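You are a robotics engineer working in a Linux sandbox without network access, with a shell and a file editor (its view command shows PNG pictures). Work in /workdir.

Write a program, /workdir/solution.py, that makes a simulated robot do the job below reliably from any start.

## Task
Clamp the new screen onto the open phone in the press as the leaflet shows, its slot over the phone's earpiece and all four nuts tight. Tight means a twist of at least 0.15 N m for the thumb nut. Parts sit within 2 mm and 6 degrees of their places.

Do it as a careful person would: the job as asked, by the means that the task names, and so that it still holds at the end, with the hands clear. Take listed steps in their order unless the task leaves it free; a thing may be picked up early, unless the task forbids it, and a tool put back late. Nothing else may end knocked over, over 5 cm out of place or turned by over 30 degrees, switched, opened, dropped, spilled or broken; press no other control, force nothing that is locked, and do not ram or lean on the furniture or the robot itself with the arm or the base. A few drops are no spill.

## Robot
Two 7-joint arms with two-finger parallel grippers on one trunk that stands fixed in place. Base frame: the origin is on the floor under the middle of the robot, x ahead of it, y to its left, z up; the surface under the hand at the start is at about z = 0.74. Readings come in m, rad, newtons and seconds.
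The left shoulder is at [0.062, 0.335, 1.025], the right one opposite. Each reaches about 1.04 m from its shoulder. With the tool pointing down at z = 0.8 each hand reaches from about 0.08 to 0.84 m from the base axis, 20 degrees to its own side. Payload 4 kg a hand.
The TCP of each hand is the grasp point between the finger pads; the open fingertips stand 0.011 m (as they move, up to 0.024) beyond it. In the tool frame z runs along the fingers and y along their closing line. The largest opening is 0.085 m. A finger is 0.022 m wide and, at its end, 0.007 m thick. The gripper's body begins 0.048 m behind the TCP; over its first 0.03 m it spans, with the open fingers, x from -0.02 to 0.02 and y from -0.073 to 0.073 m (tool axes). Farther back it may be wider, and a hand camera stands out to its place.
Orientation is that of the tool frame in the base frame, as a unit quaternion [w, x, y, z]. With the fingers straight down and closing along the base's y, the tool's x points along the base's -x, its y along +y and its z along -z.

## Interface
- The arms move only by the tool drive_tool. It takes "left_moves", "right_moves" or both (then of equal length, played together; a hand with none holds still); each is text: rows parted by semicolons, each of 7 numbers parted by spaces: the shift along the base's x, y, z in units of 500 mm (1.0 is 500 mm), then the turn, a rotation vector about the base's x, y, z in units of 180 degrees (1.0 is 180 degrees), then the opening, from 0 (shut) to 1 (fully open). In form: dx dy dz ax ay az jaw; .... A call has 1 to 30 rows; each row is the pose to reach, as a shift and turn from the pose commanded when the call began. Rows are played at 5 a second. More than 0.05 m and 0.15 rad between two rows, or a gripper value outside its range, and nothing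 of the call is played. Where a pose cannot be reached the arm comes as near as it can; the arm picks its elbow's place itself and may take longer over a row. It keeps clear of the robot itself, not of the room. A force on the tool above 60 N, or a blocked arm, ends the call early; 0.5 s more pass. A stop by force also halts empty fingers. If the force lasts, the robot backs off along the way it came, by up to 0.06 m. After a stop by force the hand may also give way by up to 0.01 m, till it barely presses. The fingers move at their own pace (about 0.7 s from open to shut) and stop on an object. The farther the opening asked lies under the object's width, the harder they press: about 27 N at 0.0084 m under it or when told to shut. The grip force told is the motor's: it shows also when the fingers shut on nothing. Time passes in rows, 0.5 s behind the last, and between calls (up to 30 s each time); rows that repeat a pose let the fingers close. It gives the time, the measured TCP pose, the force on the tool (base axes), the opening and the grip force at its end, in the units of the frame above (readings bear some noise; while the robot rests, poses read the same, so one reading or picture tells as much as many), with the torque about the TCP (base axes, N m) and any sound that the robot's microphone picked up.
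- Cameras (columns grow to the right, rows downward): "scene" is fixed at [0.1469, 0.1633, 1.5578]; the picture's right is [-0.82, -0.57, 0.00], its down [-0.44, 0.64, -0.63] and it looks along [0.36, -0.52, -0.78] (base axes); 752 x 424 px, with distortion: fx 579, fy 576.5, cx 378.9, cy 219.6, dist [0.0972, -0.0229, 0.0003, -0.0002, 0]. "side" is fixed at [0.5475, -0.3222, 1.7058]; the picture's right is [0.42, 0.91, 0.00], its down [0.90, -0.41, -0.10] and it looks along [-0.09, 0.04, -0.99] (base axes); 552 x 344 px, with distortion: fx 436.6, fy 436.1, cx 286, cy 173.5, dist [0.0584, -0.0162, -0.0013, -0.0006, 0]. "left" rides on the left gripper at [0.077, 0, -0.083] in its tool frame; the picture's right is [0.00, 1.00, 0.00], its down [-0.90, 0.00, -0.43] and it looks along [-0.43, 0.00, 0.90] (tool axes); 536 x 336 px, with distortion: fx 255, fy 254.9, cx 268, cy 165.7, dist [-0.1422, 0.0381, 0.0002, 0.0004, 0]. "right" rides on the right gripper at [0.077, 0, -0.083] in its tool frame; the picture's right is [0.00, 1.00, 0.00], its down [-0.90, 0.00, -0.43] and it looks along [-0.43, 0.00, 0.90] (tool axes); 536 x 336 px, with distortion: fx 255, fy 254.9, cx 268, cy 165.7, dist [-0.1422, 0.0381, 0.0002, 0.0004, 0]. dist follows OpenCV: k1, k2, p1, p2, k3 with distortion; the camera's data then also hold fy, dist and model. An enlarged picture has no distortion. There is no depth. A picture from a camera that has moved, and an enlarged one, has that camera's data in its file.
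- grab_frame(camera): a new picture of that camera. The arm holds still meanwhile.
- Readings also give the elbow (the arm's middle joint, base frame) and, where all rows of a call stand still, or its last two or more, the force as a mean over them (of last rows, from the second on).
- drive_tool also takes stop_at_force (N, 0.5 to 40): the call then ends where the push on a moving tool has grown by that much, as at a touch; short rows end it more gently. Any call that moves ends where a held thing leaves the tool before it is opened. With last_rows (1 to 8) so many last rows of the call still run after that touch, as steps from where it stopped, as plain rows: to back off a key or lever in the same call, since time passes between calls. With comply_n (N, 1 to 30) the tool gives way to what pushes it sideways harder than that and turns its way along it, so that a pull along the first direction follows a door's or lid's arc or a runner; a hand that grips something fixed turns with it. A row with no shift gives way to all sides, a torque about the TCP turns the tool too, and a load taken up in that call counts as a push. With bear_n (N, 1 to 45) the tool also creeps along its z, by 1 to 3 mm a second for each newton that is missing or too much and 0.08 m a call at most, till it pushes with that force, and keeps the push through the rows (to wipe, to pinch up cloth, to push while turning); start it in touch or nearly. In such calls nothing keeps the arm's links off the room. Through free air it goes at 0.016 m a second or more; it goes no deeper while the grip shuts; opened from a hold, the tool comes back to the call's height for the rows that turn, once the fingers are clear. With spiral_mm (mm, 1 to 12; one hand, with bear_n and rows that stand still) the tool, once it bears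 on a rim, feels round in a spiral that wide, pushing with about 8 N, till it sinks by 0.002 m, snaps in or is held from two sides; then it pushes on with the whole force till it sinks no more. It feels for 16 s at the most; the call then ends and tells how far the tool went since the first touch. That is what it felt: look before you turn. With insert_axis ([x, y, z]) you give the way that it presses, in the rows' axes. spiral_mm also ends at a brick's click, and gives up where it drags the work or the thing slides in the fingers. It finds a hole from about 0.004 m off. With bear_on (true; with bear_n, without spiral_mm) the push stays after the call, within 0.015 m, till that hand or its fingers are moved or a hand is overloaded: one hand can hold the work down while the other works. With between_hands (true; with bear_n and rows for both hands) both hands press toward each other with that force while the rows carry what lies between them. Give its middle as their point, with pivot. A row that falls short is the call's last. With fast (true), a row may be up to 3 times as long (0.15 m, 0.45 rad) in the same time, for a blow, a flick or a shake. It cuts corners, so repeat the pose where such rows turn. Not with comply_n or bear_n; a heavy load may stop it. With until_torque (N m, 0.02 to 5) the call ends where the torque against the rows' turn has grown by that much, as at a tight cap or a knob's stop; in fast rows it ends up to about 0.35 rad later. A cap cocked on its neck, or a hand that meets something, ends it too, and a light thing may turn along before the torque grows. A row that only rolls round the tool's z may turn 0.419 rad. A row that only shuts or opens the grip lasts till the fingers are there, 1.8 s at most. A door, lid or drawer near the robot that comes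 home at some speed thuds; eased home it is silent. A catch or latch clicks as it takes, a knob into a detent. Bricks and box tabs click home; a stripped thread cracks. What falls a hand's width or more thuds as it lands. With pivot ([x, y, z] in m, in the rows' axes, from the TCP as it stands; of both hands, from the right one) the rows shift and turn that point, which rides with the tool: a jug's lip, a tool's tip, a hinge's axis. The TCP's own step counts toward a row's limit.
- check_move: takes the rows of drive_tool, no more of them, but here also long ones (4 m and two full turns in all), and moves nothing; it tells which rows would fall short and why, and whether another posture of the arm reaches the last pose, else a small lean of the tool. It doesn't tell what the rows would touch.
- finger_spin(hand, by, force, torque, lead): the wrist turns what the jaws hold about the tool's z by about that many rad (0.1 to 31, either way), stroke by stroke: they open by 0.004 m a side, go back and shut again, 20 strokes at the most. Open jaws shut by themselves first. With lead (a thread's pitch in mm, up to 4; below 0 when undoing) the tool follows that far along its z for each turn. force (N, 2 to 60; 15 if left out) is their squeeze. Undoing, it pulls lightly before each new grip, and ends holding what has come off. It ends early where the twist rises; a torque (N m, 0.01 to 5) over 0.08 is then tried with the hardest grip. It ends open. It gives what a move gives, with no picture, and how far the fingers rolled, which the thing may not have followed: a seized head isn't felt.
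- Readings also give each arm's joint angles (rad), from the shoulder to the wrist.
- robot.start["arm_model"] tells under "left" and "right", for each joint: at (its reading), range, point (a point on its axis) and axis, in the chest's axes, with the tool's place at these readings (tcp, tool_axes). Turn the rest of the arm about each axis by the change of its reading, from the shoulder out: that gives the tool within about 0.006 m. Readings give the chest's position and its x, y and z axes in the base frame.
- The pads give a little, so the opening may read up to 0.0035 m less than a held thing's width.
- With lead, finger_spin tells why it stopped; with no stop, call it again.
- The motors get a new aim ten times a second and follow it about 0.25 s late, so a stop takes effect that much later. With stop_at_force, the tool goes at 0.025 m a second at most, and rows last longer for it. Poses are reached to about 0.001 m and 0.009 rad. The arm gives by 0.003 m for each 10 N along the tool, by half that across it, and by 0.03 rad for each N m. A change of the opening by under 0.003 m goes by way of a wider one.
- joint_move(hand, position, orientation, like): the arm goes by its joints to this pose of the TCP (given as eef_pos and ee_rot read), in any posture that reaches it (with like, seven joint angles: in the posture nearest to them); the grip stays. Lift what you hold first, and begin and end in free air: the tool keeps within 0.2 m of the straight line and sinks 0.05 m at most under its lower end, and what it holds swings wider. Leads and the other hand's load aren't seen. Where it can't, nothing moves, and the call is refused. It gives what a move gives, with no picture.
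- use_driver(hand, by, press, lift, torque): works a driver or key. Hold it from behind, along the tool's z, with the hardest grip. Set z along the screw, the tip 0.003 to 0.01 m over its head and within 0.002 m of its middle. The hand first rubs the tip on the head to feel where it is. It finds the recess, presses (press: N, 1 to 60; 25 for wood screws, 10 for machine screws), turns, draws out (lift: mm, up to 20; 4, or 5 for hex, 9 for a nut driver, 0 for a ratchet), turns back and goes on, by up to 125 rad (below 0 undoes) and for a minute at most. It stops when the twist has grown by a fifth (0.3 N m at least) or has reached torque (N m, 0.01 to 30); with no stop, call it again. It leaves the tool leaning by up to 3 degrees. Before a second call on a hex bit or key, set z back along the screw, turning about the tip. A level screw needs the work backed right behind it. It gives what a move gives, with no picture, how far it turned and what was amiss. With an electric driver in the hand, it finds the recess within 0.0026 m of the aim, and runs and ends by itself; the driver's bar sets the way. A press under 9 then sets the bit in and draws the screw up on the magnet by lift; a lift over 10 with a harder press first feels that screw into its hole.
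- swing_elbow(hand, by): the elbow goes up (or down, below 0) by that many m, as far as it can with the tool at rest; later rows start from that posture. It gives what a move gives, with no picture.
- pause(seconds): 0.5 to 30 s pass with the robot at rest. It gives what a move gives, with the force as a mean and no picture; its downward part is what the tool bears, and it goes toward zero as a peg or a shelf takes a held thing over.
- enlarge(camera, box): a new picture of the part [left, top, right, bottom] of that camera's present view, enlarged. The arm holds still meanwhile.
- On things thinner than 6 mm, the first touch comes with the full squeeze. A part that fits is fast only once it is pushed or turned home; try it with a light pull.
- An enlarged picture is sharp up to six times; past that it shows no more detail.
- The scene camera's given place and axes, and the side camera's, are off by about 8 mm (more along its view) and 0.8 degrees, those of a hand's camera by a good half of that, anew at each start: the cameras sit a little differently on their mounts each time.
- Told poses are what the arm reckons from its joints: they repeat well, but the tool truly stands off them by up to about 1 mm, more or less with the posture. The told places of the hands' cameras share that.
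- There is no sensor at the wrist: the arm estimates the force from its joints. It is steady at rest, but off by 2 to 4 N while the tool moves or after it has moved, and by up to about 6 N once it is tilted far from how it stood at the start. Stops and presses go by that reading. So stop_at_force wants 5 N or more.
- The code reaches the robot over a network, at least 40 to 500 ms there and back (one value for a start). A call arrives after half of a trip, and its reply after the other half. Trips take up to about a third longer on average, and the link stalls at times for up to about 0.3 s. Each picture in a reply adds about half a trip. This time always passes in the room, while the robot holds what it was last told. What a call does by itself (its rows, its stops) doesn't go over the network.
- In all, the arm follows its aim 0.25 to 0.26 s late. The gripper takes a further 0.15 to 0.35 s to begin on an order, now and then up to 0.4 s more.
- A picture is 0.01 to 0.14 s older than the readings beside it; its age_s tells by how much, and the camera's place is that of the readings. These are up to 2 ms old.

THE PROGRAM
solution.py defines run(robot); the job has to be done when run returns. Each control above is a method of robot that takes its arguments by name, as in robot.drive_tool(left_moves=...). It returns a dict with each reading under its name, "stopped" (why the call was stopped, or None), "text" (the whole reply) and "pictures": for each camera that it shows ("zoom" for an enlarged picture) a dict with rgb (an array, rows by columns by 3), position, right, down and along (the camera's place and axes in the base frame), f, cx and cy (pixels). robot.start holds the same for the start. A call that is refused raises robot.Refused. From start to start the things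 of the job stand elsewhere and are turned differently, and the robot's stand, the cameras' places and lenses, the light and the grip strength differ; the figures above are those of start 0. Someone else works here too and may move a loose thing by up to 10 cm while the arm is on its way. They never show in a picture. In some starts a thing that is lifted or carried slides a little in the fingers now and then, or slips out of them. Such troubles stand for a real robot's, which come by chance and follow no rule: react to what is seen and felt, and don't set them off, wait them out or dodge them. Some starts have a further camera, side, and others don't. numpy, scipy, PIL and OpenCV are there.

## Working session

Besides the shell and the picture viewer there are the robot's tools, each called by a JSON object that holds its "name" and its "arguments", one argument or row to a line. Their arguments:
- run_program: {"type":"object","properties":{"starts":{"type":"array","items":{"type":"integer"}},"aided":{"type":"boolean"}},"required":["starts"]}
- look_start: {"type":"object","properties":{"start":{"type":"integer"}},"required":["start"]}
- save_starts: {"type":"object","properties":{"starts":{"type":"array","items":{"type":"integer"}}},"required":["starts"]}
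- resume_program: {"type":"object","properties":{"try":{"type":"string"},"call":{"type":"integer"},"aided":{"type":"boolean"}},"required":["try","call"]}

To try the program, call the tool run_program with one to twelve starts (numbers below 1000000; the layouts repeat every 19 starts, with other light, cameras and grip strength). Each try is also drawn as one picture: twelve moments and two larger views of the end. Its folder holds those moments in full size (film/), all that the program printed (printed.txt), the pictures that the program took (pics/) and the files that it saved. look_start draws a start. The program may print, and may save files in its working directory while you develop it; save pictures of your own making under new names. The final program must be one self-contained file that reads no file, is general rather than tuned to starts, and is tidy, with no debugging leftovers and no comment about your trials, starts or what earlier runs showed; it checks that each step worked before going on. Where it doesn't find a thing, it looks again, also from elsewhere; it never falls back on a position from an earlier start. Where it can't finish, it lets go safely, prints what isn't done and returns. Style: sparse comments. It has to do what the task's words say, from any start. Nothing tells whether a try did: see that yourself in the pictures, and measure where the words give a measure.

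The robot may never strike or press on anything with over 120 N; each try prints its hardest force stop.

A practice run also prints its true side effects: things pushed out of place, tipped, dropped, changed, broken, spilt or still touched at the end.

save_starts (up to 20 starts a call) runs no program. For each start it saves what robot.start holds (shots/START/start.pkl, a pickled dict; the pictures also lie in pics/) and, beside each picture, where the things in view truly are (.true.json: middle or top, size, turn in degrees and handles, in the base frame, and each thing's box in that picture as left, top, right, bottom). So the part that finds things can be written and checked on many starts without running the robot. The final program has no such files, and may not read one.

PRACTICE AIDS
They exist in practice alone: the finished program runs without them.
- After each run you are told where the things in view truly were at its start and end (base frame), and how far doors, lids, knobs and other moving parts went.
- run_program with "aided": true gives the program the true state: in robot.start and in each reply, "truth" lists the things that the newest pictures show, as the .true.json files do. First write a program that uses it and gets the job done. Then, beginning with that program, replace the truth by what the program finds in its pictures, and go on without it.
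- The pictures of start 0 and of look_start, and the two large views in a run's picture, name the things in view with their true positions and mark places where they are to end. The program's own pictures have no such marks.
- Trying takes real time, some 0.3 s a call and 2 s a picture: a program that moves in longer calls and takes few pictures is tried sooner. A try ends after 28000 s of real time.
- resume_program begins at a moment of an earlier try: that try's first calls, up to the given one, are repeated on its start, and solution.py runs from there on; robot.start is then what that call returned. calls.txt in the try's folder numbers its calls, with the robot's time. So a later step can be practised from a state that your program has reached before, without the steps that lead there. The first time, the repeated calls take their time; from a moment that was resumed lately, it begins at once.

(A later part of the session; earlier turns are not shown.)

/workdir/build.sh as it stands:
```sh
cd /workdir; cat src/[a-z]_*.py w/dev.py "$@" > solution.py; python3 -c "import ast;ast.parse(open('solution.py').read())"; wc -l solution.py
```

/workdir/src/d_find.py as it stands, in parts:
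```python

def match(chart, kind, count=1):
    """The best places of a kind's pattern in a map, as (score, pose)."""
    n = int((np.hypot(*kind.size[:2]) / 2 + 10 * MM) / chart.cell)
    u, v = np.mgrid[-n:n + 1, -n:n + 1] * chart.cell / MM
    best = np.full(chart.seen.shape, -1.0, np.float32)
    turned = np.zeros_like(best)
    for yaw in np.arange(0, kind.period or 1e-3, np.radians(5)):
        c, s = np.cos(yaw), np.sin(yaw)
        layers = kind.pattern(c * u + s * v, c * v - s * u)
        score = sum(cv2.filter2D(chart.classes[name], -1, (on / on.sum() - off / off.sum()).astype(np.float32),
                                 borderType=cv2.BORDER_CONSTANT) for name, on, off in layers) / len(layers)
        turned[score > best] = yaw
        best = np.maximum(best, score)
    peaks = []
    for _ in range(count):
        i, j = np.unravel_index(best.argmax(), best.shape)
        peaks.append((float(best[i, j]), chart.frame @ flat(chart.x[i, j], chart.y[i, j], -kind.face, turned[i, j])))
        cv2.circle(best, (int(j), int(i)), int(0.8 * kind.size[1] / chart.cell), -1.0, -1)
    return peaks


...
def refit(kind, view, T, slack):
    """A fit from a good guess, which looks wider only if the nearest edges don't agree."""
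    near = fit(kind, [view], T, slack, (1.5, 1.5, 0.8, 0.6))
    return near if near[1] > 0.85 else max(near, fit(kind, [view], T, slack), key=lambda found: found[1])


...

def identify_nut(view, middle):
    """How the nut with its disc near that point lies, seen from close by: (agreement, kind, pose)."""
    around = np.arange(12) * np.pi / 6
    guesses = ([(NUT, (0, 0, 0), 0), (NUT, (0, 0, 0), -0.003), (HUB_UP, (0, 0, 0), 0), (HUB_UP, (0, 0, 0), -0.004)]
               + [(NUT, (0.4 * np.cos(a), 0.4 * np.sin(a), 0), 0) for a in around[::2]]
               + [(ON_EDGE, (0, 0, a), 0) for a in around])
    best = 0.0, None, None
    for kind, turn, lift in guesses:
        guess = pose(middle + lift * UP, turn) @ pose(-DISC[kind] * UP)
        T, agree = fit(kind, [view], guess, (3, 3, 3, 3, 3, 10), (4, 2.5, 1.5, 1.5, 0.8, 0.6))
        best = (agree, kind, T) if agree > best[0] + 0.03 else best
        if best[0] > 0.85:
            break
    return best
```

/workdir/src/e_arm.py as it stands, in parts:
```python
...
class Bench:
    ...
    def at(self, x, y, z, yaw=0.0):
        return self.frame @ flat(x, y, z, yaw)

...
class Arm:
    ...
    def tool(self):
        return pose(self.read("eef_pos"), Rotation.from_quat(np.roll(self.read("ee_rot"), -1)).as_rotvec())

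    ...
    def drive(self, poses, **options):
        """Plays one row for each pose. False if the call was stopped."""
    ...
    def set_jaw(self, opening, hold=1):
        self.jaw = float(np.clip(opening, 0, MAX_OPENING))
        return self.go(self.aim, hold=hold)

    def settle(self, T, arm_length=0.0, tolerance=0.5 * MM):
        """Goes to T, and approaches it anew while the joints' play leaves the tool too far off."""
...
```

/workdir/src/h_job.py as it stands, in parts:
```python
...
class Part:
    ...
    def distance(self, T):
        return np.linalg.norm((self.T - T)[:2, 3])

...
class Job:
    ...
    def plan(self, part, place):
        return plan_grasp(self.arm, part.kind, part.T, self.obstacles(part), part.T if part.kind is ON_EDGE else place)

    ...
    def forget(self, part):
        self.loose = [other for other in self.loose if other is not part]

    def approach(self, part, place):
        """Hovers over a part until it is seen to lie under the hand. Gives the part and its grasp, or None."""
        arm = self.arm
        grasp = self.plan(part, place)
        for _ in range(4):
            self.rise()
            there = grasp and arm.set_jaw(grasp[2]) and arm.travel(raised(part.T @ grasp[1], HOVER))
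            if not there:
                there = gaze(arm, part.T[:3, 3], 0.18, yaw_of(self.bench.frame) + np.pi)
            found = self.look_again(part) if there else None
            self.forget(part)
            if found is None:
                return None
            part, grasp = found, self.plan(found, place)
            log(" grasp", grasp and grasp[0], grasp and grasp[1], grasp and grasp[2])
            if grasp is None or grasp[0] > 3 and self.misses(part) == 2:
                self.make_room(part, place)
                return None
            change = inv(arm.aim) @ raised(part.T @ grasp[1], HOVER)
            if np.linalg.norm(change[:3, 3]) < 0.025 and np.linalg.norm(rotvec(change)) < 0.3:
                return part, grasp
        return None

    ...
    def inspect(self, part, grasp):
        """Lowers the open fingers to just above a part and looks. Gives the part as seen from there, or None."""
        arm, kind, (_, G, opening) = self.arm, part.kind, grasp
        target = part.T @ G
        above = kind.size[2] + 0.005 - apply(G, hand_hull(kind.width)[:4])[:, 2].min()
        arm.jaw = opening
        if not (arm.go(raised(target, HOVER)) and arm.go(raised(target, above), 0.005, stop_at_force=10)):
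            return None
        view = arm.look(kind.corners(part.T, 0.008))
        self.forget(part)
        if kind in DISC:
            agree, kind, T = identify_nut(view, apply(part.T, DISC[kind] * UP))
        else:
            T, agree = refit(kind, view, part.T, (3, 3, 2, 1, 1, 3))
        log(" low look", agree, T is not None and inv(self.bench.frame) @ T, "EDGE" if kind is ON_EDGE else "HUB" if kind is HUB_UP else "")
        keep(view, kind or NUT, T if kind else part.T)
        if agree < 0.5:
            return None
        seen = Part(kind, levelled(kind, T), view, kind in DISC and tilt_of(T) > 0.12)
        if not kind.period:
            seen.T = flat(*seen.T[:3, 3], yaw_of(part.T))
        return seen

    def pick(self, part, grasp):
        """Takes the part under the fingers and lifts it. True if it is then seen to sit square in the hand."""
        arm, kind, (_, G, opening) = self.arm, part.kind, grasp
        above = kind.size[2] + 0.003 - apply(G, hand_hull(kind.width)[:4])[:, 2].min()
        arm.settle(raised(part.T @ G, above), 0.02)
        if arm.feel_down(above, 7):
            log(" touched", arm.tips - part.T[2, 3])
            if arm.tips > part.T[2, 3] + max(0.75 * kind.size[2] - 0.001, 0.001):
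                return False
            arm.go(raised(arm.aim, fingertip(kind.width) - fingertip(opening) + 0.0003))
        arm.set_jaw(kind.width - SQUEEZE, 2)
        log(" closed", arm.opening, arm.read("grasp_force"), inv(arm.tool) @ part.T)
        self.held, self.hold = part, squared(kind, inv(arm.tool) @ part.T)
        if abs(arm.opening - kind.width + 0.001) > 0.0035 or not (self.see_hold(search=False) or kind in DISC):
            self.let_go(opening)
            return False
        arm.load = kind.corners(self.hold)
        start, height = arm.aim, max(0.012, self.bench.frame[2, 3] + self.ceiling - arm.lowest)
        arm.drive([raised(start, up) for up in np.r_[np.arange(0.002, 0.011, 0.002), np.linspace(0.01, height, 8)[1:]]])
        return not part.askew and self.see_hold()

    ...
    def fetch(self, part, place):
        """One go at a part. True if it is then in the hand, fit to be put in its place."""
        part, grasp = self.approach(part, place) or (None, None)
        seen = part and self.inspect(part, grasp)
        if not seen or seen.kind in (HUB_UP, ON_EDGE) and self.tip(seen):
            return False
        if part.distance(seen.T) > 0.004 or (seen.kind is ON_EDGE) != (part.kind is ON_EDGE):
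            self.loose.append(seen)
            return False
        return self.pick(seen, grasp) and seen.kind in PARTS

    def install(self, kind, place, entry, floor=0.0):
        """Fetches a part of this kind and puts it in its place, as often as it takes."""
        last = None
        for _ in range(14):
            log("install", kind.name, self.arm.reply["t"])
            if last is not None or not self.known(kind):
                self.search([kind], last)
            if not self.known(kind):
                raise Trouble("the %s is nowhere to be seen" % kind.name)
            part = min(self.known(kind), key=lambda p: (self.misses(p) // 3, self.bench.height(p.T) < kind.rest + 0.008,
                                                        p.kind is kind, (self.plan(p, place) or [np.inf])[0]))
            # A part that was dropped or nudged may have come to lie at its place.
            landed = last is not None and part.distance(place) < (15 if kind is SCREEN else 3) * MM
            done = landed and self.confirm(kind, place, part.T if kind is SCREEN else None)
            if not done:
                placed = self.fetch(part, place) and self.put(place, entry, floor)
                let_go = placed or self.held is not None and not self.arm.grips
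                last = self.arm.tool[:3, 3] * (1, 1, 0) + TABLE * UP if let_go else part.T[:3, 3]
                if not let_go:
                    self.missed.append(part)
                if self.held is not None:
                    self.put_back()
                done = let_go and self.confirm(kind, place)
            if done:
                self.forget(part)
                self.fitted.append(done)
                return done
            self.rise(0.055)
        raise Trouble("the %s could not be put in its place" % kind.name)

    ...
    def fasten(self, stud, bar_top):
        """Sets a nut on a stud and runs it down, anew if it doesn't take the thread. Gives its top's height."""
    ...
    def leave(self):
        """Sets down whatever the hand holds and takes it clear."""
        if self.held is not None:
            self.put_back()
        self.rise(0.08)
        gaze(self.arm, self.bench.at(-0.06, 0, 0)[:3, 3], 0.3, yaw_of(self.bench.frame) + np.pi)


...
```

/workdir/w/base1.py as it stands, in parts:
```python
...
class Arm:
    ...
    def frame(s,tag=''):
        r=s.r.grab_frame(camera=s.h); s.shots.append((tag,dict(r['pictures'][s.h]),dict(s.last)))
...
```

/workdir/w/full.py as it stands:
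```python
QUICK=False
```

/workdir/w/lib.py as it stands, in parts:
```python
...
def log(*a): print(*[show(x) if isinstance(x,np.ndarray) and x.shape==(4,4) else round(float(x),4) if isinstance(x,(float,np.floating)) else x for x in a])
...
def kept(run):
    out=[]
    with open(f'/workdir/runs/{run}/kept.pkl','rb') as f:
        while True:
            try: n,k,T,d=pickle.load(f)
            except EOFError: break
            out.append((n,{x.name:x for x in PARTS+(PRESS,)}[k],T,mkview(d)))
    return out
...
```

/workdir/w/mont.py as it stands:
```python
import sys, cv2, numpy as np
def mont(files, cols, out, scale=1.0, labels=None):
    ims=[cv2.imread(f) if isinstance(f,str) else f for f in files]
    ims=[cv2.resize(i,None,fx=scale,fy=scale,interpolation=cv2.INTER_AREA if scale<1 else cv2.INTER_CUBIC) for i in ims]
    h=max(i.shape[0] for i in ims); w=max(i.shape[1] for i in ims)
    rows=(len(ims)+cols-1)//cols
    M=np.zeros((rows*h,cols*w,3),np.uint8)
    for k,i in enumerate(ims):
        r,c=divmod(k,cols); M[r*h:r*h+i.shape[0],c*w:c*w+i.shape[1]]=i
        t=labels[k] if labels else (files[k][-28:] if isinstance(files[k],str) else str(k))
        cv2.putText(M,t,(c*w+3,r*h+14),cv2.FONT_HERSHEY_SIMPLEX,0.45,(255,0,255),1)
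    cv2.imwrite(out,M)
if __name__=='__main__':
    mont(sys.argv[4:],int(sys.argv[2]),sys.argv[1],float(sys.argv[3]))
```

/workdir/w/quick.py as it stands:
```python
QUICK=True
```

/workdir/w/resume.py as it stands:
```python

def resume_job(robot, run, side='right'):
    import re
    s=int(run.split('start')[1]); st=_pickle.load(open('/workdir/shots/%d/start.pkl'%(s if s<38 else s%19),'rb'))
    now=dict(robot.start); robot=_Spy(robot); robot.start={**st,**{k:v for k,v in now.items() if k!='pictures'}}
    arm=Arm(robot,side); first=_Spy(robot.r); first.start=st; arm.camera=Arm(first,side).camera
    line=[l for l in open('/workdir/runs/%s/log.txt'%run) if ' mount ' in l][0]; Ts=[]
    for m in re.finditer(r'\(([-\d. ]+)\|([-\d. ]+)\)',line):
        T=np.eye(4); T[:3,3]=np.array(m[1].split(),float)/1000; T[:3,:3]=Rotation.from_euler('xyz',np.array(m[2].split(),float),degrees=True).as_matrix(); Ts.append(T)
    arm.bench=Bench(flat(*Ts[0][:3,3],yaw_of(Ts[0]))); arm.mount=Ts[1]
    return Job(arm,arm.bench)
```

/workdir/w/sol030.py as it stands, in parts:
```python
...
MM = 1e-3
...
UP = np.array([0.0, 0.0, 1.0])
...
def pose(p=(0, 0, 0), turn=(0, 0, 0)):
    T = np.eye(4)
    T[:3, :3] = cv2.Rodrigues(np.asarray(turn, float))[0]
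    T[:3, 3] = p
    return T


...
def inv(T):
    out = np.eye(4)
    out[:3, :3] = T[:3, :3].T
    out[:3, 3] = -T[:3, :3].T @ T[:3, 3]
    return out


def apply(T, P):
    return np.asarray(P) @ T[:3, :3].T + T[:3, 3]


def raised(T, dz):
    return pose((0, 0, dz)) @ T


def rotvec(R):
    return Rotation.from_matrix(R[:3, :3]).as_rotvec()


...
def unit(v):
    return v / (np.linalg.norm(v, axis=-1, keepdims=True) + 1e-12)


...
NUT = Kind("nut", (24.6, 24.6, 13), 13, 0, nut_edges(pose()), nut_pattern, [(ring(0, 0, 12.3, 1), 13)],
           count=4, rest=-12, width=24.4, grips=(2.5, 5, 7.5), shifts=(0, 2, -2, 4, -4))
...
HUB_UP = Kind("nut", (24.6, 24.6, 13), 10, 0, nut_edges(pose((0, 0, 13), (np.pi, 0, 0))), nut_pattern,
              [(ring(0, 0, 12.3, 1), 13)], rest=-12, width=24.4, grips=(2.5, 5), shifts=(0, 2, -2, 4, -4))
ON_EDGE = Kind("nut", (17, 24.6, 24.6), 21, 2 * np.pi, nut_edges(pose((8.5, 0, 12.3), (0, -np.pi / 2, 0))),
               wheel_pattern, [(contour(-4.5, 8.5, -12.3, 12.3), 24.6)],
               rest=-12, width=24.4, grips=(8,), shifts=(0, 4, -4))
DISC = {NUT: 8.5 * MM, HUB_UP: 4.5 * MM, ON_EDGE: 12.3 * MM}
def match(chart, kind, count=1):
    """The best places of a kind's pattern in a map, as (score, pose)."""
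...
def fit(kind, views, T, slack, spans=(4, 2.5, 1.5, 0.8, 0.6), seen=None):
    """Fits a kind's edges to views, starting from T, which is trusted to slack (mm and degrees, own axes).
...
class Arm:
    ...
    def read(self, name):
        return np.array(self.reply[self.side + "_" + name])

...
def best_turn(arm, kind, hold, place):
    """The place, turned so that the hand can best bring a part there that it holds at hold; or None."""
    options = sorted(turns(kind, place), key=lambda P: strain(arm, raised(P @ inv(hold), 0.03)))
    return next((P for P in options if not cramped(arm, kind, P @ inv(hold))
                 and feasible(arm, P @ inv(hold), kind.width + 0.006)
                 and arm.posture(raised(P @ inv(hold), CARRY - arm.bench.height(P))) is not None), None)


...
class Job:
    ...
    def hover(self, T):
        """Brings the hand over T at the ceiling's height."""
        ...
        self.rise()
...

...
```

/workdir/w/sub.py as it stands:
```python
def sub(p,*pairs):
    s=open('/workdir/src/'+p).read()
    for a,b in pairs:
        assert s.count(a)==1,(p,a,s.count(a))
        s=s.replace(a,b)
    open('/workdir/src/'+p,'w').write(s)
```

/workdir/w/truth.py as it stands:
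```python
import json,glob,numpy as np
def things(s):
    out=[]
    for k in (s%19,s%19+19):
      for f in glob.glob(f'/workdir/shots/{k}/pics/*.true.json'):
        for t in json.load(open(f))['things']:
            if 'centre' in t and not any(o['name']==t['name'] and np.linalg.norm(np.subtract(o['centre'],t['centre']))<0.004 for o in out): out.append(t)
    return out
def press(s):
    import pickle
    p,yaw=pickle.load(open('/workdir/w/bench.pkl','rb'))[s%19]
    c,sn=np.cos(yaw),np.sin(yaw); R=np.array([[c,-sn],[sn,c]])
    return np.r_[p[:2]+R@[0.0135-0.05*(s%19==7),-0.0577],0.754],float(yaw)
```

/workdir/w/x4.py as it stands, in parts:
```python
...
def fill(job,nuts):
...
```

View /workdir/w/a.png

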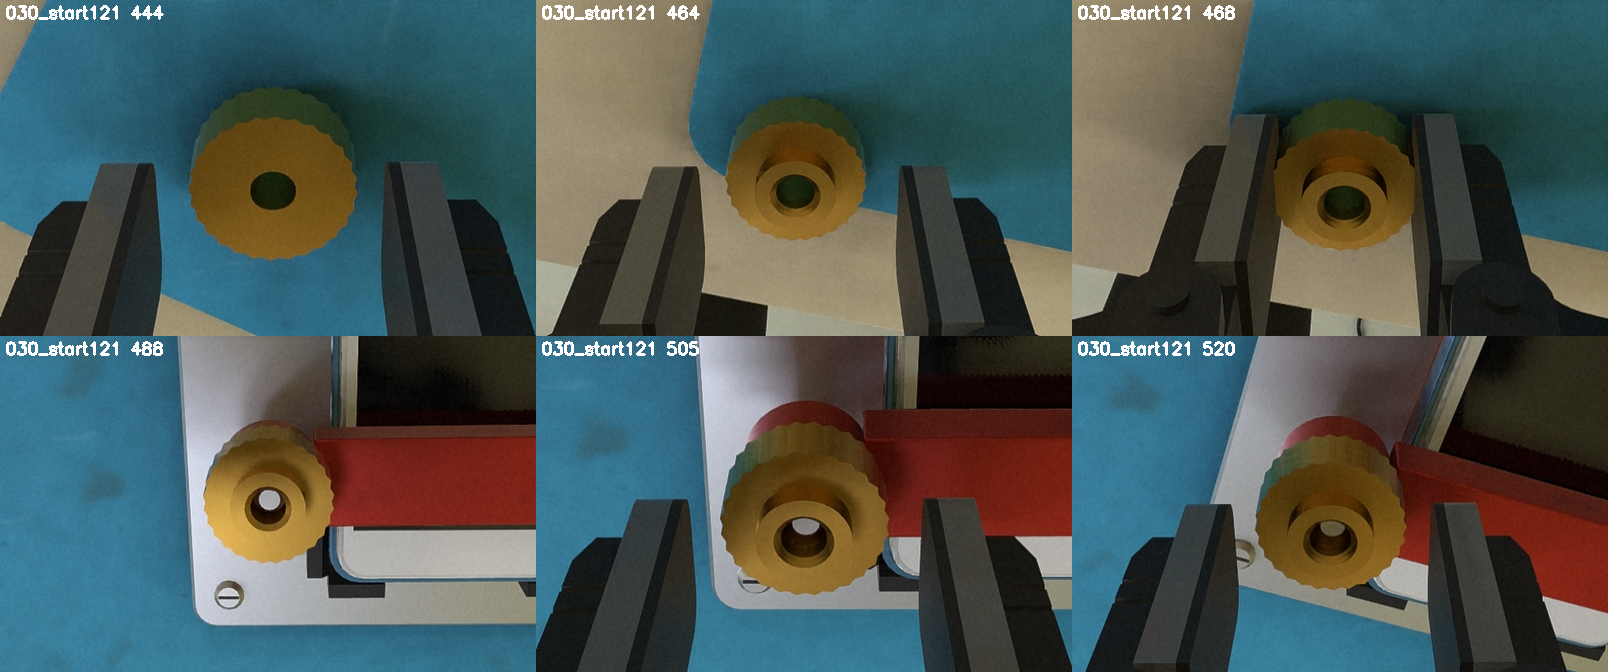

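```bash
cd /workdir && cat w/lib.py | head -40; cat > w/t17.py <<'E'
exec(open('/workdir/w/lib.py').read())
import multiprocessing as mp
def flip(kind,T):
    other=HUB_UP if kind is NUT else NUT
    return other, T@pose((0,0,DISC[kind]-DISC[other]))
def work(run):
    out=[]
    try: ks=kept(run)
    except Exception: return out
    lines={}
    for l in open(f'/workdir/runs/{run}/log.txt'):
        m=re.match(r'\[(\d+)\]  (low look|hold|seated) ([\d.]+)(.*)',l)
        if m: lines[int(m[1])]=(m[2],float(m[3]),m[4])
    for n,k,T,v in ks:
        name=k if isinstance(k,str) else k.name
        if name!='nut' or n not in lines or lines[n][0]!='low look': continue
        what,a,rest=lines[n]
        if 'EDGE' in rest: continue
        kind=HUB_UP if 'HUB' in rest else NUT
        o,G=flip(kind,T)
        T2,a2=fit(o,[v],G,(3,3,3,3,3,10),(2.5,1.5,1.5,0.8,0.6))
        out.append((run,n,kind is HUB_UP,a,a2))
    return out
import re,glob
runs=[r.split('/')[-1] for r in sorted(glob.glob('/workdir/runs/0[23]*'))]
with mp.Pool(6) as p: R=sum(p.map(work,runs),[])
print(len(R))
for r in sorted(R,key=lambda r:r[3]-r[4])[:40]: print(r[0],r[1],'HUB' if r[2] else 'NUT','%.2f other %.2f'%r[3:])
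print('hub:',[(r[0],r[1],round(r[3],2),round(r[4],2)) for r in R if r[2]])
print('lowest nut',sorted(round(r[3],2) for r in R if not r[2])[:40])
E
nproc; python3 w/t17.py
```

```text
import sys,pickle,glob,json,time,os; sys.path.insert(0,'/workdir/w')
exec(''.join(open(f).read() for f in sorted(glob.glob('/workdir/src/[a-z]_*.py'))))
from truth import *
from mont import mont
np.set_printoptions(precision=2,suppress=True,linewidth=200)
def toolof(r,h):
    q=r[h+'_ee_rot']; return pose(r[h+'_eef_pos'],Rotation.from_quat([*q[1:],q[0]]).as_rotvec())
def overlay(view,kind,T,k=2,im=None):
    if im is None: im=cv2.resize(view.rgb[:,:,::-1],None,fx=k,fy=k,interpolation=cv2.INTER_CUBIC)
    p,uv,n,ok=find_edges(view,kind,T,0.6*MM); p=p[:,0]; q=view.project(apply(T,p)); r=np.abs(((q-uv)*n).sum(1))/max(1,0.25*MM*view.scale(T[:3,3]))
    for u,o in zip(q,ok&(r<1)): cv2.circle(im,tuple(np.round(((u+.5)*k-.5)*16).astype(int)),14,(0,255,0) if o else (255,0,255),-1,cv2.LINE_AA,4)
    return im
def show(T): return '(%.1f %.1f %.1f | %.1f %.1f %.1f)'%(*(T[:3,3]*1000),*np.degrees(Rotation.from_matrix(T[:3,:3]).as_euler('xyz')))
def mkview(d):
    v=View.__new__(View); v.__dict__.update(d); v.level=colours(v.rgb[::2,::2])[1]; return v
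def truth_parts(s):
    K={'press pad':PAD,'open phone':PHONE,'new screen':SCREEN,'pressure bar':BAR,'thumb nut':NUT}
    out=[]
    for t in things(s):
        if t['name'] in K:
            k=K[t['name']]; c=t['centre']
            out.append((k,flat(c[0],c[1],c[2]-k.size[2]/2,np.radians(t.get('turn',t.get('yaw',0))+(0 if k in(BAR,NUT) else 90)))))
    return out
def log(*a): print(*[show(x) if isinstance(x,np.ndarray) and x.shape==(4,4) else round(float(x),4) if isinstance(x,(float,np.floating)) else x for x in a])
class R: pass
def setup(s):
    r=R(); r.start=pickle.load(open(f'/workdir/shots/{s}/start.pkl','rb'))
    p,yaw=press(s); bench=Bench(flat(*p,yaw))
    arm, idle = sorted([Arm(r,h) for h in ('left','right')], key=lambda a: np.linalg.norm(a.shoulder - bench.at(0, 0.02, 0)[:3, 3])); arm.bench=bench
    return arm,bench
def kept(run):
    out=[]
    with open(f'/workdir/runs/{run}/kept.pkl','rb') as f:
        while True:
            try: n,k,T,d=pickle.load(f)
            except EOFError: break
            out.append((n,{x.name:x for x in PARTS+(PRESS,)}[k],T,mkview(d)))
    return out
def logs(run):
    import re
2
274
030_start121 464 NUT 0.75 other 0.93
022_start45 354 NUT 0.74 other 0.90
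022_start45 571 NUT 0.75 other 0.88
022_start45 636 NUT 0.74 other 0.84
022_start45 701 NUT 0.75 other 0.84
022_start45 322 NUT 0.78 other 0.87
022_start45 510 NUT 0.79 other 0.87
022_start65 164 NUT 0.00 other 0.00
030_start123 316 NUT 0.00 other 0.00
030_start121 540 NUT 0.31 other 0.27
022_start45 835 NUT 0.25 other 0.20
022_start43 409 NUT 0.54 other 0.49
022_start45 884 NUT 0.29 other 0.23
030_start121 576 NUT 0.42 other 0.35
023_start45 9 HUB 0.90 other 0.80
022_start45 735 NUT 0.29 other 0.18
030_start121 520 HUB 0.82 other 0.70
027_start100 388 NUT 0.68 other 0.53
022_start45 786 NUT 0.29 other 0.13
022_start45 769 NUT 0.36 other 0.07
022_start45 426 NUT 0.81 other 0.51
030_start121 505 NUT 0.35 other 0.01
022_start43 309 NUT 0.81 other 0.47
022_start43 342 NUT 0.83 other 0.48
023_start45 87 NUT 0.89 other 0.53
030_start119 321 NUT 0.87 other 0.50
022_start52 369 NUT 0.86 other 0.49
030_start119 391 NUT 0.92 other 0.53
030_start115 411 NUT 0.86 other 0.47
030_start121 425 NUT 0.92 other 0.51
025_start81 368 NUT 0.87 other 0.47
025_start62 382 NUT 0.85 other 0.44
025_start73 392 NUT 0.93 other 0.53
022_start54 323 NUT 0.94 other 0.54
025_start67 297 NUT 0.95 other 0.54
027_start77 373 NUT 0.85 other 0.44
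025_start70 375 NUT 0.94 other 0.52
026_start72 302 NUT 0.94 other 0.53
025_start58 384 NUT 0.86 other 0.45
027_start103 417 NUT 0.92 other 0.50
hub: [('023_start45', 9, 0.9, np.float64(0.8)), ('030_start121', 520, 0.82, np.float64(0.7))]
lowest nut [0.0, 0.0, 0.25, 0.29, 0.29, 0.29, 0.31, 0.35, 0.36, 0.42, 0.54, 0.68, 0.74, 0.74, 0.75, 0.75, 0.75, 0.78, 0.79, 0.81, 0.81, 0.83, 0.85, 0.85, 0.86, 0.86, 0.86, 0.87, 0.87, 0.88, 0.88, 0.89, 0.9, 0.9, 0.92, 0.92, 0.92, 0.92, 0.92, 0.93]
```

```bash
cd /workdir && cat > /tmp/e.py <<'E'
s=open('src/d_find.py').read()
a=s.index('def identify_nut(')
s=s[:a]+'''def which_way_up(view, kind, T, agree):
    """Tries a level nut's fit the other way up too; the upright one counts only if it is clearly better."""
    other = HUB_UP if kind is NUT else NUT
    turned, also = fit(other, [view], T @ pose((DISC[kind] - DISC[other]) * UP), (3, 3, 3, 3, 3, 10), NARROW)
    return max((agree, kind, T), (also, other, turned), key=lambda found: found[0] + 0.04 * (found[1] is HUB_UP))


def identify_nut(view, middle):
    """How the nut with its disc near that point lies, seen from close by: (agreement, kind, pose)."""
    around, wide = np.arange(12) * np.pi / 6, (4, 2.5) + NARROW
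    guesses = ([(kind, (0, 0, 0), lift * MM, spans) for lift in (0, -3.5, 3.5) for spans in (wide, NARROW)
                for kind in (NUT, HUB_UP)]
               + [(NUT, (0.4 * np.cos(a), 0.4 * np.sin(a), 0), 0, wide) for a in around[::2]]
               + [(ON_EDGE, (0, 0, a), 0, wide) for a in around])
    best = 0.0, None, None
    for kind, turn, lift, spans in guesses:
        guess = pose(middle + lift * UP, turn) @ pose(-DISC[kind] * UP)
        T, agree = fit(kind, [view], guess, (3, 3, 3, 3, 3, 10), spans)
        found = (agree, kind, T) if kind is ON_EDGE or agree < 0.4 else which_way_up(view, kind, T, agree)
        best = found if found[0] > best[0] + 0.03 else best
        if best[0] > 0.85:
            break
    return best
'''
s=s.replace('''def match(chart, kind, count=1):''','''NARROW = 1.5, 1.5, 0.8, 0.6


def match(chart, kind, count=1):''',1)
s=s.replace("near = fit(kind, [view], T, slack, (1.5, 1.5, 0.8, 0.6))","near = fit(kind, [view], T, slack, NARROW)")
open('src/d_find.py','w').write(s)
E
python3 /tmp/e.py; head -8 src/d_find.py; cat > w/t18.py <<'E'
exec(open('/workdir/w/lib.py').read())
import multiprocessing as mp, re, glob
HUBS={('030_start121',n) for n in (464,505,520,540,576)}|{('022_start45',n) for n in (354,571,636,701,322,510)}|{('023_start45',9)}
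def work(run):
    out=[]; rng=np.random.default_rng(0)
    try: ks=kept(run)
    except Exception: return out
    lines={}
    for l in open(f'/workdir/runs/{run}/log.txt'):
        m=re.match(r'\[(\d+)\]  (low look) ([\d.]+)(.*)',l)
        if m: lines[int(m[1])]=(m[2],float(m[3]),m[4])
    stud=[T for n,k,T,v in ks if (run,n)==('030_start121',520)]
    for n,k,T,v in ks:
        if k.name!='nut' or n not in lines: continue
        what,a,rest=lines[n]
        kind=HUB_UP if 'HUB' in rest else ON_EDGE if 'EDGE' in rest else NUT
        true='HUB' if (run,n) in HUBS else 'EDGE' if kind is ON_EDGE else 'NUT'
        if run=='030_start121' and n>500: T,kind,a=stud[0],HUB_UP,1
        if a<0.5: continue
        mid=apply(T,DISC[kind]*UP); eye=v.T[:3,3]+(0,0,0.055)
        for i in range(8 if true!='NUT' or a<0.9 else 1):
            g=mid+unit(eye-mid)*rng.uniform(-6,6)*MM+rng.normal(0,0.7,3)*MM
            t=time.time(); a2,k2,T2=identify_nut(v,g)
            got='HUB' if k2 is HUB_UP else 'EDGE' if k2 is ON_EDGE else 'NUT'
            out.append((run,n,true,got,a2,np.linalg.norm((apply(T2,DISC[k2]*UP)-mid)[:2])*1000,time.time()-t))
    return out
runs=[r.split('/')[-1] for r in sorted(glob.glob('/workdir/runs/0[23]*'))]
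with mp.Pool(2) as p: R=sum(p.map(work,runs),[])
import collections
print(collections.Counter((r[2],r[3] if r[4]>0.5 else 'low') for r in R), 'max time',max(r[6] for r in R))
for r in R:
    if r[2]!=r[3] or r[4]<0.5 or r[5]>2.5: print(r[:4],'%.2f %.1f'%r[4:6])
E
python3 w/t18.py | cut -c1-200 | head -60
```

```text
NARROW = 1.5, 1.5, 0.8, 0.6


def match(chart, kind, count=1):
    """The best places of a kind's pattern in a map, as (score, pose)."""
    n = int((np.hypot(*kind.size[:2]) / 2 + 10 * MM) / chart.cell)
Counter({('NUT', 'NUT'): 367, ('HUB', 'HUB'): 96, ('EDGE', 'EDGE'): 24}) max time 1.5714118480682373
```

```bash
cd /workdir && cat > /tmp/e.py <<'E'
exec(open('w/sub.py').read())
sub('h_job.py',
('''            if found is None:
                return None
''','''            if found is None:
                self.missed += [part] * 2
                return None
'''),
('''        if part.distance(seen.T) > 0.004 or (seen.kind is ON_EDGE) != (part.kind is ON_EDGE):
            self.loose.append(seen)
            return False
''','''        if seen.kind is not part.kind or abs((seen.T - part.T)[2, 3]) > 0.004:
            grasp = self.plan(seen, place)
        turn = np.linalg.norm(rotvec(inv(self.arm.aim) @ seen.T @ grasp[1])) if grasp else np.inf
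        if part.distance(seen.T) > 0.004 or turn > 0.55 or (seen.kind is ON_EDGE) != (part.kind is ON_EDGE):
            self.loose.append(seen)
            return False
'''),
('''        arm.settle(raised(part.T @ G, above), 0.02)
''','''        arm.jaw = opening
        arm.settle(raised(part.T @ G, above), 0.02)
'''),
("for _ in range(14):","for _ in range(20):"))
E
python3 /tmp/e.py; sed -n '/    def settle/,/^$/p;/    def go(/,/^$/p;/    def drive/,/^$/p' src/e_arm.py; cat > w/x7.py <<'E'

def run(robot):
    job=resume_job(robot,'030_start121'); arm=job.arm; b=job.bench
    studs=fill(job,3)
    f=job.fetch
    job.loose=[Part(NUT,b.at(-0.185,0.237,-0.012))]
    def once(part,place):
        job.fetch=f; job.forget(part); job.held=part; return False
    job.fetch=once
    try:
        job.fasten(studs[3],0.025)
    except Trouble as t:
        print('TROUBLE',t)
    job.leave()
E
sh build.sh w/quick.py w/resume.py w/x4.py w/x7.py
```

```text
    def drive(self, poses, **options):
        """Plays one row for each pose. False if the call was stopped."""
        start = self.aim
        rows = [np.r_[(P[:3, 3] - start[:3, 3]) / 0.5, rotvec(P @ inv(start)) / np.pi, self.jaw / MAX_OPENING]
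                for P in poses]
        text = ";".join(" ".join("%.6f" % value for value in row) for row in rows)
        self.reply = self.robot.drive_tool(**{self.side + "_moves": text}, **options)
        stop = self.reply["stopped"] or ""
        self.aim = self.tool if stop or "bear_n" in options else poses[-1]
        if "row's line" in stop:
            way = unit(poses[-1][:3, 3] - start[:3, 3])
            self.aim = pose(start[:3, 3] + way * (way @ (self.tool - start)[:3, 3]), rotvec(poses[-1]))
        return not stop

    def go(self, T, step=0.02, hold=0, **options):
        shift, turn = (T - self.aim)[:3, 3], rotvec(T @ inv(self.aim))
        count = int(np.clip(np.ceil(max(np.linalg.norm(shift) / step, np.linalg.norm(turn) / 0.1)), 1, 30 - hold))
        base = pose(turn=rotvec(self.aim))
        poses = [pose(self.aim[:3, 3] + shift * t, turn * t) @ base for t in np.arange(1, count + 1) / count]
        return self.drive(poses + [T] * hold, **options)

    def settle(self, T, arm_length=0.0, tolerance=0.5 * MM):
        """Goes to T, and approaches it anew while the joints' play leaves the tool too far off."""
        done = self.go(T, hold=1)
        for angle in (0, 3, 1.5, 4.5, 0.7):
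            error = np.linalg.norm((self.tool - T)[:2, 3]) + arm_length * abs(rotvec(self.tool @ inv(T))[2])
            if not done or error < tolerance:
                break
            aside = pose(T[:3, 3] + np.array([np.cos(angle), np.sin(angle), 2]) * 2 * MM, (0, 0, 0.03 * np.cos(angle)))
            done = self.drive([aside @ pose(turn=rotvec(T))] * 2 + [T] * 2)
        return done

1607 solution.py
```

{"name": "resume_program", "arguments": {
  "try": "030_start121",
  "call": 484
}}

```text
start 121: the program ran to its end; ended at 1640 s after 162 calls; force stops 0; side effects: none; picture: runs/031_start121/film.png
truly, at the start (base frame, m): press pad middle [0.493, -0.413, 0.755], turned -89.0 degrees; open phone middle [0.512, -0.139, 0.746], turned -85.0 degrees; new screen middle [0.645, -0.415, 0.754], turned -93.0 degrees; pressure bar middle [0.622, -0.1, 0.748], turned -78.0 degrees; pressure bar middle [0.69, -0.087, 0.748], turned -91.0 degrees; thumb nut middle [0.466, -0.254, 0.749], turned 82.0 degrees; thumb nut middle [0.515, -0.244, 0.749], turned 7.0 degrees; thumb nut middle [0.486, -0.328, 0.749], turned -122.0 degrees; thumb nut middle [0.515, 0.005, 0.748], turned 60.0 degrees; yellow patch lead middle [0.538, 0.075, 0.742]; white patch lead middle [0.539, 0.183, 0.742]; yellow usb plug middle [0.657, 0.053, 0.744], turned -90.0 degrees; yellow barrel plug middle [0.658, 0.097, 0.745], turned -90.0 degrees; long parts mat middle [0.569, -0.414, 0.747], turned -91.0 degrees; white usb plug middle [0.657, 0.161, 0.744], turned -90.0 degrees; blue patch lead middle [0.538, 0.291, 0.743]
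truly, at the end (base frame, m): press pad middle [0.62, -0.255, 0.756], turned -90.0 degrees; open phone middle [0.62, -0.255, 0.762], turned -90.0 degrees; new screen middle [0.62, -0.255, 0.766], turned -90.0 degrees; pressure bar middle [0.586, -0.255, 0.773], turned -90.0 degrees; pressure bar middle [0.654, -0.255, 0.773], turned -91.0 degrees; thumb nut middle [0.586, -0.297, 0.786], turned -172.0 degrees; thumb nut middle [0.654, -0.297, 0.786], turned 112.0 degrees; thumb nut middle [0.654, -0.213, 0.786], turned 14.0 degrees; thumb nut middle [0.586, -0.213, 0.792], turned 169.0 degrees; long parts mat middle [0.569, -0.414, 0.747], turned -91.0 degrees; leaflet middle [0.839, -0.235, 0.875], turned -90.0 degrees; yellow usb plug middle [0.657, 0.053, 0.744], turned -90.0 degrees; yellow patch lead middle [0.538, 0.075, 0.742]; yellow barrel plug middle [0.658, 0.097, 0.745], turned -90.0 degrees; blue patch lead middle [0.538, 0.291, 0.743]
```

```bash
cd /workdir && grep -v "notice [bps]" runs/031_start121/log.txt | head -90 | cut -c1-170
```

```text
[0] install nut 1325.2
[2]  seated 0.2262 (-1.9 0.0 -4.7 | -0.2 0.4 0.1)
[5]  seated 0.1905 (1.8 0.5 -7.3 | -0.4 -9.5 2.4)
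[7]  seated 0.6562 (0.7 1.2 -6.2 | 0.7 -0.4 -4.8)
[7] install nut 1335.5
[9]   notice nut 1 [0.98, 0.97, 0.96, 0.96, 0.88, 0.86] (-35.6 42.1 18.7 | 0.0 0.0 -0.0)
[10]  seated 0.2188 (0.6 0.0 1.2 | -0.7 -3.2 -0.1)
[12]  seated 0.7381 (0.3 0.0 -8.9 | -0.3 -0.9 1.4)
[14]  seated 0.6667 (0.6 1.0 -6.3 | 0.8 -0.1 -5.0)
[17]   notice nut 1 [0.86, 0.72, 0.6, 0.25] (-34.3 41.9 20.9 | 0.0 0.0 -0.0)
[17]  grasp 1.2787 (0.0 0.0 29.0 | 180.0 0.0 30.0) 0.0324
[20]  low look 0.8309 (-34.3 42.2 25.5 | -0.3 0.1 -0.1) HUB
[20]  tip None None
[23]  closed 0.0243 28.7 (0.1 -0.2 27.1 | 179.9 0.0 30.1)
[24]  hold 0.7805 (-0.4 0.1 27.1 | 179.9 0.4 -180.0) (0.5 0.1 0.0 | -0.1 -0.4 -0.0)
[26]  hold 0.7439 (-0.4 -0.1 26.9 | -180.0 0.2 -180.0) (-0.0 -0.2 0.2 | 0.1 0.2 -0.0)
[26]  spot (-160.0 220.0 -12.0 | 0.0 0.0 -150.0)
[30] install nut 1386.0
[34]   notice nut 1 [0.75, 0.67] (-158.6 220.9 -12.0 | 0.0 0.0 0.1)
[34]  grasp 0.0161 (0.0 0.0 26.5 | 180.0 0.0 30.0) 0.0324
[37]  low look 0.875 (-160.0 220.3 -11.6 | -0.1 0.0 6.8) HUB
[37]  tip (-150.9 220.3 14.3 | 180.0 41.0 0.1) (-181.3 220.3 17.5 | 180.0 -49.0 0.1)
[45]  tip grip 0.0237 26.2 (0.1 0.2 -0.2 | -0.1 0.0 0.0)
[48]  tip end None 0.0237 (-4.6 -0.3 3.8 | -0.1 -0.2 -0.1) [ 1.606  1.035  0.691  2.264 -0.644 -0.387 -0.651]
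[50] install nut 1424.3
[55]   notice nut 1 [0.83, 0.22] EDGE(-160.0 222.4 -12.0 | 0.0 0.0 178.7)
[55]  grasp 0.1335 (-0.0 0.0 32.0 | 180.0 0.0 180.0) 0.0324
[58]  low look 0.875 (-160.0 222.4 -12.6 | -0.1 -0.2 178.4) EDGE
[58]  tip (-142.0 221.9 13.3 | 180.0 41.0 -1.6) (-173.5 222.8 25.4 | 180.0 -49.0 -1.6)
[66]  tip grip 0.0249 32.2 (0.0 0.1 0.2 | -0.0 0.0 0.0)
[69]  tip end None 0.0249 (-8.9 0.1 7.8 | 0.1 0.0 0.1) [ 1.637  1.061  0.752  2.231 -0.625 -0.318 -0.702]
[71] install nut 1467.5
[76]   notice nut 1 [0.88, 0.86] (-161.1 221.0 -12.0 | 0.0 0.0 178.4)
[76]  grasp 0.0239 (-0.0 -0.0 26.5 | -180.0 0.0 -165.0) 0.0324
[79]  low look 0.9583 (-161.0 221.3 -11.9 | -0.1 0.1 0.1) 
[82]  closed 0.0243 28.5 (0.1 0.2 26.4 | -179.9 0.1 -165.1)
[83]  hold 0.95 (-0.0 0.3 26.3 | -179.7 0.0 -180.0) (0.1 0.3 0.1 | 0.3 0.1 -0.0)
[84]  lost
[89]  seated 0.1146 (3.8 0.2 11.9 | -0.3 0.2 -0.0)
[91]  seated 0.1071 (0.5 0.1 -0.3 | -0.1 -2.5 -0.1)
[91] install nut 1503.9
[93]   notice nut 1 [0.78, 0.77, 0.77, 0.76, 0.34, 0.04] (-124.1 190.6 -12.0 | 0.0 0.0 -9.9)
[96]   notice nut 1 [0.67, 0.66] (-123.1 190.5 -12.0 | 0.0 0.0 -0.2)
[96]  grasp 0.046 (0.0 0.0 26.5 | 180.0 0.0 15.0) 0.0324
[99]  low look 0.8917 (-124.5 190.2 -11.8 | -0.2 0.1 -4.8) HUB
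[99]  tip (-134.7 196.1 12.8 | 180.0 -49.0 -30.2) (-107.1 180.1 20.0 | 180.0 41.0 -30.2)
[107]  tip grip 0.024 25.9 (-0.0 -0.4 0.2 | -0.1 0.1 0.0)
[110]  tip end None 0.024 (4.8 0.4 5.0 | -0.1 -0.2 -0.2) [-0.009  1.285 -0.649  0.983  0.08   1.457 -0.923]
[112] install nut 1554.2
[117]   notice nut 1 [0.72, 0.44] EDGE(-127.5 186.7 -12.0 | 0.0 0.0 -29.4)
[117]  grasp 0.333 (0.0 -0.0 32.0 | 180.0 0.0 -0.0) 0.0324
[120]  low look 0.6985 (-127.4 186.9 -12.1 | 0.1 0.3 -30.3) EDGE
[120]  tip (-143.3 196.2 12.5 | 180.0 -49.0 -30.3) (-116.7 180.6 26.4 | 180.0 41.0 -30.3)
[128]  tip grip 0.0249 32.4 (0.2 -0.0 -0.0 | -0.0 -0.3 0.0)
[131]  tip end None 0.0249 (6.9 -0.1 8.2 | -0.0 0.0 0.1) [-0.021  1.267 -0.661  1.035  0.087  1.426 -0.941]
[133] install nut 1596.2
[138]   notice nut 1 [0.84, 0.83] (-128.7 187.0 -12.0 | 0.0 0.0 0.0)
[138]  grasp 0.0512 (0.0 -0.0 26.5 | 180.0 0.0 -0.0) 0.0324
[141]  low look 0.9524 (-128.7 186.9 -11.9 | 0.0 0.0 0.1) 
[144]  closed 0.0249 26.1 (-0.4 -0.1 26.6 | 180.0 -0.1 0.2)
[145]  hold 0.8864 (0.1 0.6 26.3 | -179.7 0.0 -180.0) (-0.5 0.6 0.3 | 0.3 0.1 -0.0)
[147]  hold 0.9773 (0.7 0.5 25.6 | -179.5 0.0 -180.0) (-0.6 -0.1 0.7 | 0.2 -0.0 -0.0)
[149]  local press 0.61 (-0.0 0.1 -0.0 | 0.0 0.0 0.0)
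[149]  hold 0.8958 (-0.1 0.3 26.4 | -179.4 -0.2 -180.0) (0.8 -0.2 -0.8 | 0.1 0.2 -0.0)
[154]  hold 0.8854 (0.3 0.7 26.2 | -179.3 -0.0 -180.0) (-0.3 0.4 0.2 | 0.1 -0.1 0.0)
[155]  down True 0.001 0.034 (-0.3 0.2 1.0 | 0.2 -0.3 0.1) [0.5 1.8 4.3]
[159]  seated 0.8333 (0.3 -0.4 0.7 | -0.0 0.1 -0.0)
```

```bash
cd /workdir && grep -v "notice [nps]" runs/030_start121/log.txt | awk '/install bar/{c++} /install nut/{exit} c>=2' | cut -c1-200; grep -E '^(14[0-9]|15[0-6]) ' runs/030_start121/replies.txt | cut -c1-60,280-500 | grep -v "None | $"
```

```text
[134] install bar 258.6
[138]   notice bar 1 [0.98, 0.98] (1.9 155.2 -11.9 | 0.0 -0.0 102.5)
[138]  grasp 0.6051 (0.0 -0.0 26.3 | 180.0 0.0 -0.0) 0.026
[141]  low look 1.0 (2.3 154.9 -12.2 | 0.0 0.2 102.5) 
[144]  closed 0.018 23.3 (-0.1 -0.2 26.3 | 179.9 0.1 0.1)
[145]  hold 1.0 (0.2 -0.5 26.3 | 179.9 -0.2 0.1) (0.2 0.5 0.0 | -0.1 0.2 -0.1)
[147]  hold 0.9615 (-0.4 -0.7 26.8 | 179.9 -0.0 0.0) (-0.5 0.2 -0.4 | 0.0 -0.1 0.0)
[151]  seated 0.0625 (-2.1 -2.6 -1.6 | 0.0 -0.8 1.3)
[154]  seated 0.0982 (-1.0 -0.3 2.2 | 0.1 -1.0 -2.6)
[156]  seated 0.1071 (-0.6 0.2 0.2 | -0.0 0.2 0.7)
[156] install bar 299.9
[158]   notice bar 1 [0.62, 0.6, 0.6, 0.6, 0.54, 0.45] (-16.8 50.5 -7.1 | 2.7 9.9 97.9)
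[160]   notice bar 1 [0.84, 0.74, 0.33] (-15.8 49.6 0.1 | 4.7 16.5 99.0)
[160]  grasp 3.1968 (7.3 -0.0 29.4 | 180.0 3.0 -0.0) 0.026
[164]   notice bar 1 [0.99, 0.44] (-14.0 50.2 5.1 | 5.0 19.6 100.6)
[164]  grasp 1.3131 (6.0 -0.0 26.3 | 180.0 0.0 -0.0) 0.026
[167]  low look 0.9821 (-13.8 49.8 4.9 | 4.6 20.6 100.7) 
[175]  closed 0.018 24.4 (-5.9 0.3 26.3 | -179.9 -0.1 0.0)
[176]  hold 1.0 (-6.0 -0.4 26.5 | 179.9 -0.2 0.0) (-0.1 0.4 -0.2 | -0.1 0.1 -0.0)
[178]  hold 0.8846 (-6.2 -0.5 27.1 | 179.8 -0.4 -0.0) (-0.2 0.1 -0.6 | -0.1 0.2 0.1)
[181]  local press 0.5 (0.2 -0.1 -0.1 | 0.0 0.0 0.0)
[181]  hold 0.8654 (-6.9 -0.6 27.3 | 179.7 -0.6 0.1) (-0.7 0.2 -0.2 | -0.1 0.2 -0.1)
[186]  hold 0.8654 (-6.8 -0.6 27.1 | 179.7 -0.3 0.2) (0.1 -0.1 0.2 | -0.1 -0.3 -0.1)
[187]  down False -0.0006 0.0151 (-0.4 -0.4 -0.6 | -0.1 -0.2 0.0) [-1.4  0.5  5. ]
[191]  seated 0.5577 (0.0 -0.6 -0.0 | 0.0 0.1 0.4)
[195] bar top 0.025
141 enlarge {'camera': 'right', 'box': [94, 80, 425, 288]} |
145 enlarge {'camera': 'right', 'box': [72, 76, 446, 311]} |
147 enlarge {'camera': 'right', 'box': [70, 76, 446, 311]} |
151 enlarge {'camera': 'right', 'box': [103, 68, 418, 265]} 
154 enlarge {'camera': 'right', 'box': [151, 69, 374, 208]} 
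156 enlarge {'camera': 'right', 'box': [81, 18, 426, 235]} |
```

```bash
cd /workdir && cat > w/x8.py <<'E'

_put=Job.put; _dropped=set(); _rng=[]
def _drop_put(self, place, entry, floor):
    if not _rng: _rng.append(np.random.default_rng(int(abs(self.bench.frame[0,3]+self.bench.frame[1,3])*1e7)))
    rng=_rng[0]; arm=self.arm; kind=self.held.kind; key=len(self.fitted)
    P=best_turn(arm,kind,self.hold,place)
    if key not in _dropped and P is not None:
        _dropped.add(key)
        if rng.random()<0.7:
            f=float(np.clip(rng.uniform(-0.1,1.15),0,1)); A=arm.aim; B=P@inv(self.hold)
            def at(f):
                T=pose(A[:3,3]+(B-A)[:3,3]*f,rotvec(B@inv(A))*f)@pose(turn=rotvec(A)); return T
            if self.hover(at(f)) and arm.grips:
                jaw=arm.jaw; way=unit((B-A)[:3,3]*(1,1,0))*rng.uniform(0,0.012)*(f<1)
                S=arm.aim; rows=[pose(way*k)@S for k in (1,2,3,4)]
                arm.jaw=kind.width+0.003; arm.drive(rows+[rows[-1]]); arm.set_jaw(jaw,2)
                log(' DROP',kind.name,f,inv(self.bench.frame)@arm.tool@self.hold)
    return _put(self, place, entry, floor)
Job.put=_drop_put
E
sed -n '/    def set_jaw/,/^$/p' src/e_arm.py; cat w/st.sh; sh build.sh w/full.py w/x8.py
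```

```text
    def set_jaw(self, opening, hold=1):
        self.jaw = float(np.clip(opening, 0, MAX_OPENING))
        return self.go(self.aim, hold=hold)

for r in /workdir/runs/$1_start*; do echo "${r##*start} $(cat $r/printed.txt | tr '\n' ' ') $(grep -E "spin 2.5" $r/log.txt | awk '{printf "%s%.1f ", ($0 ~ /twist/ ? "" : "!"), $(NF-1)}')"; done
python3 /workdir/w/sum.py $1 | sed -E 's/ d\([^)]*\)//g; s/ T[-0-9.]+//g; s/ s0.[0-2][0-9]\([^)]*\)/ s0/g'
1591 solution.py
```

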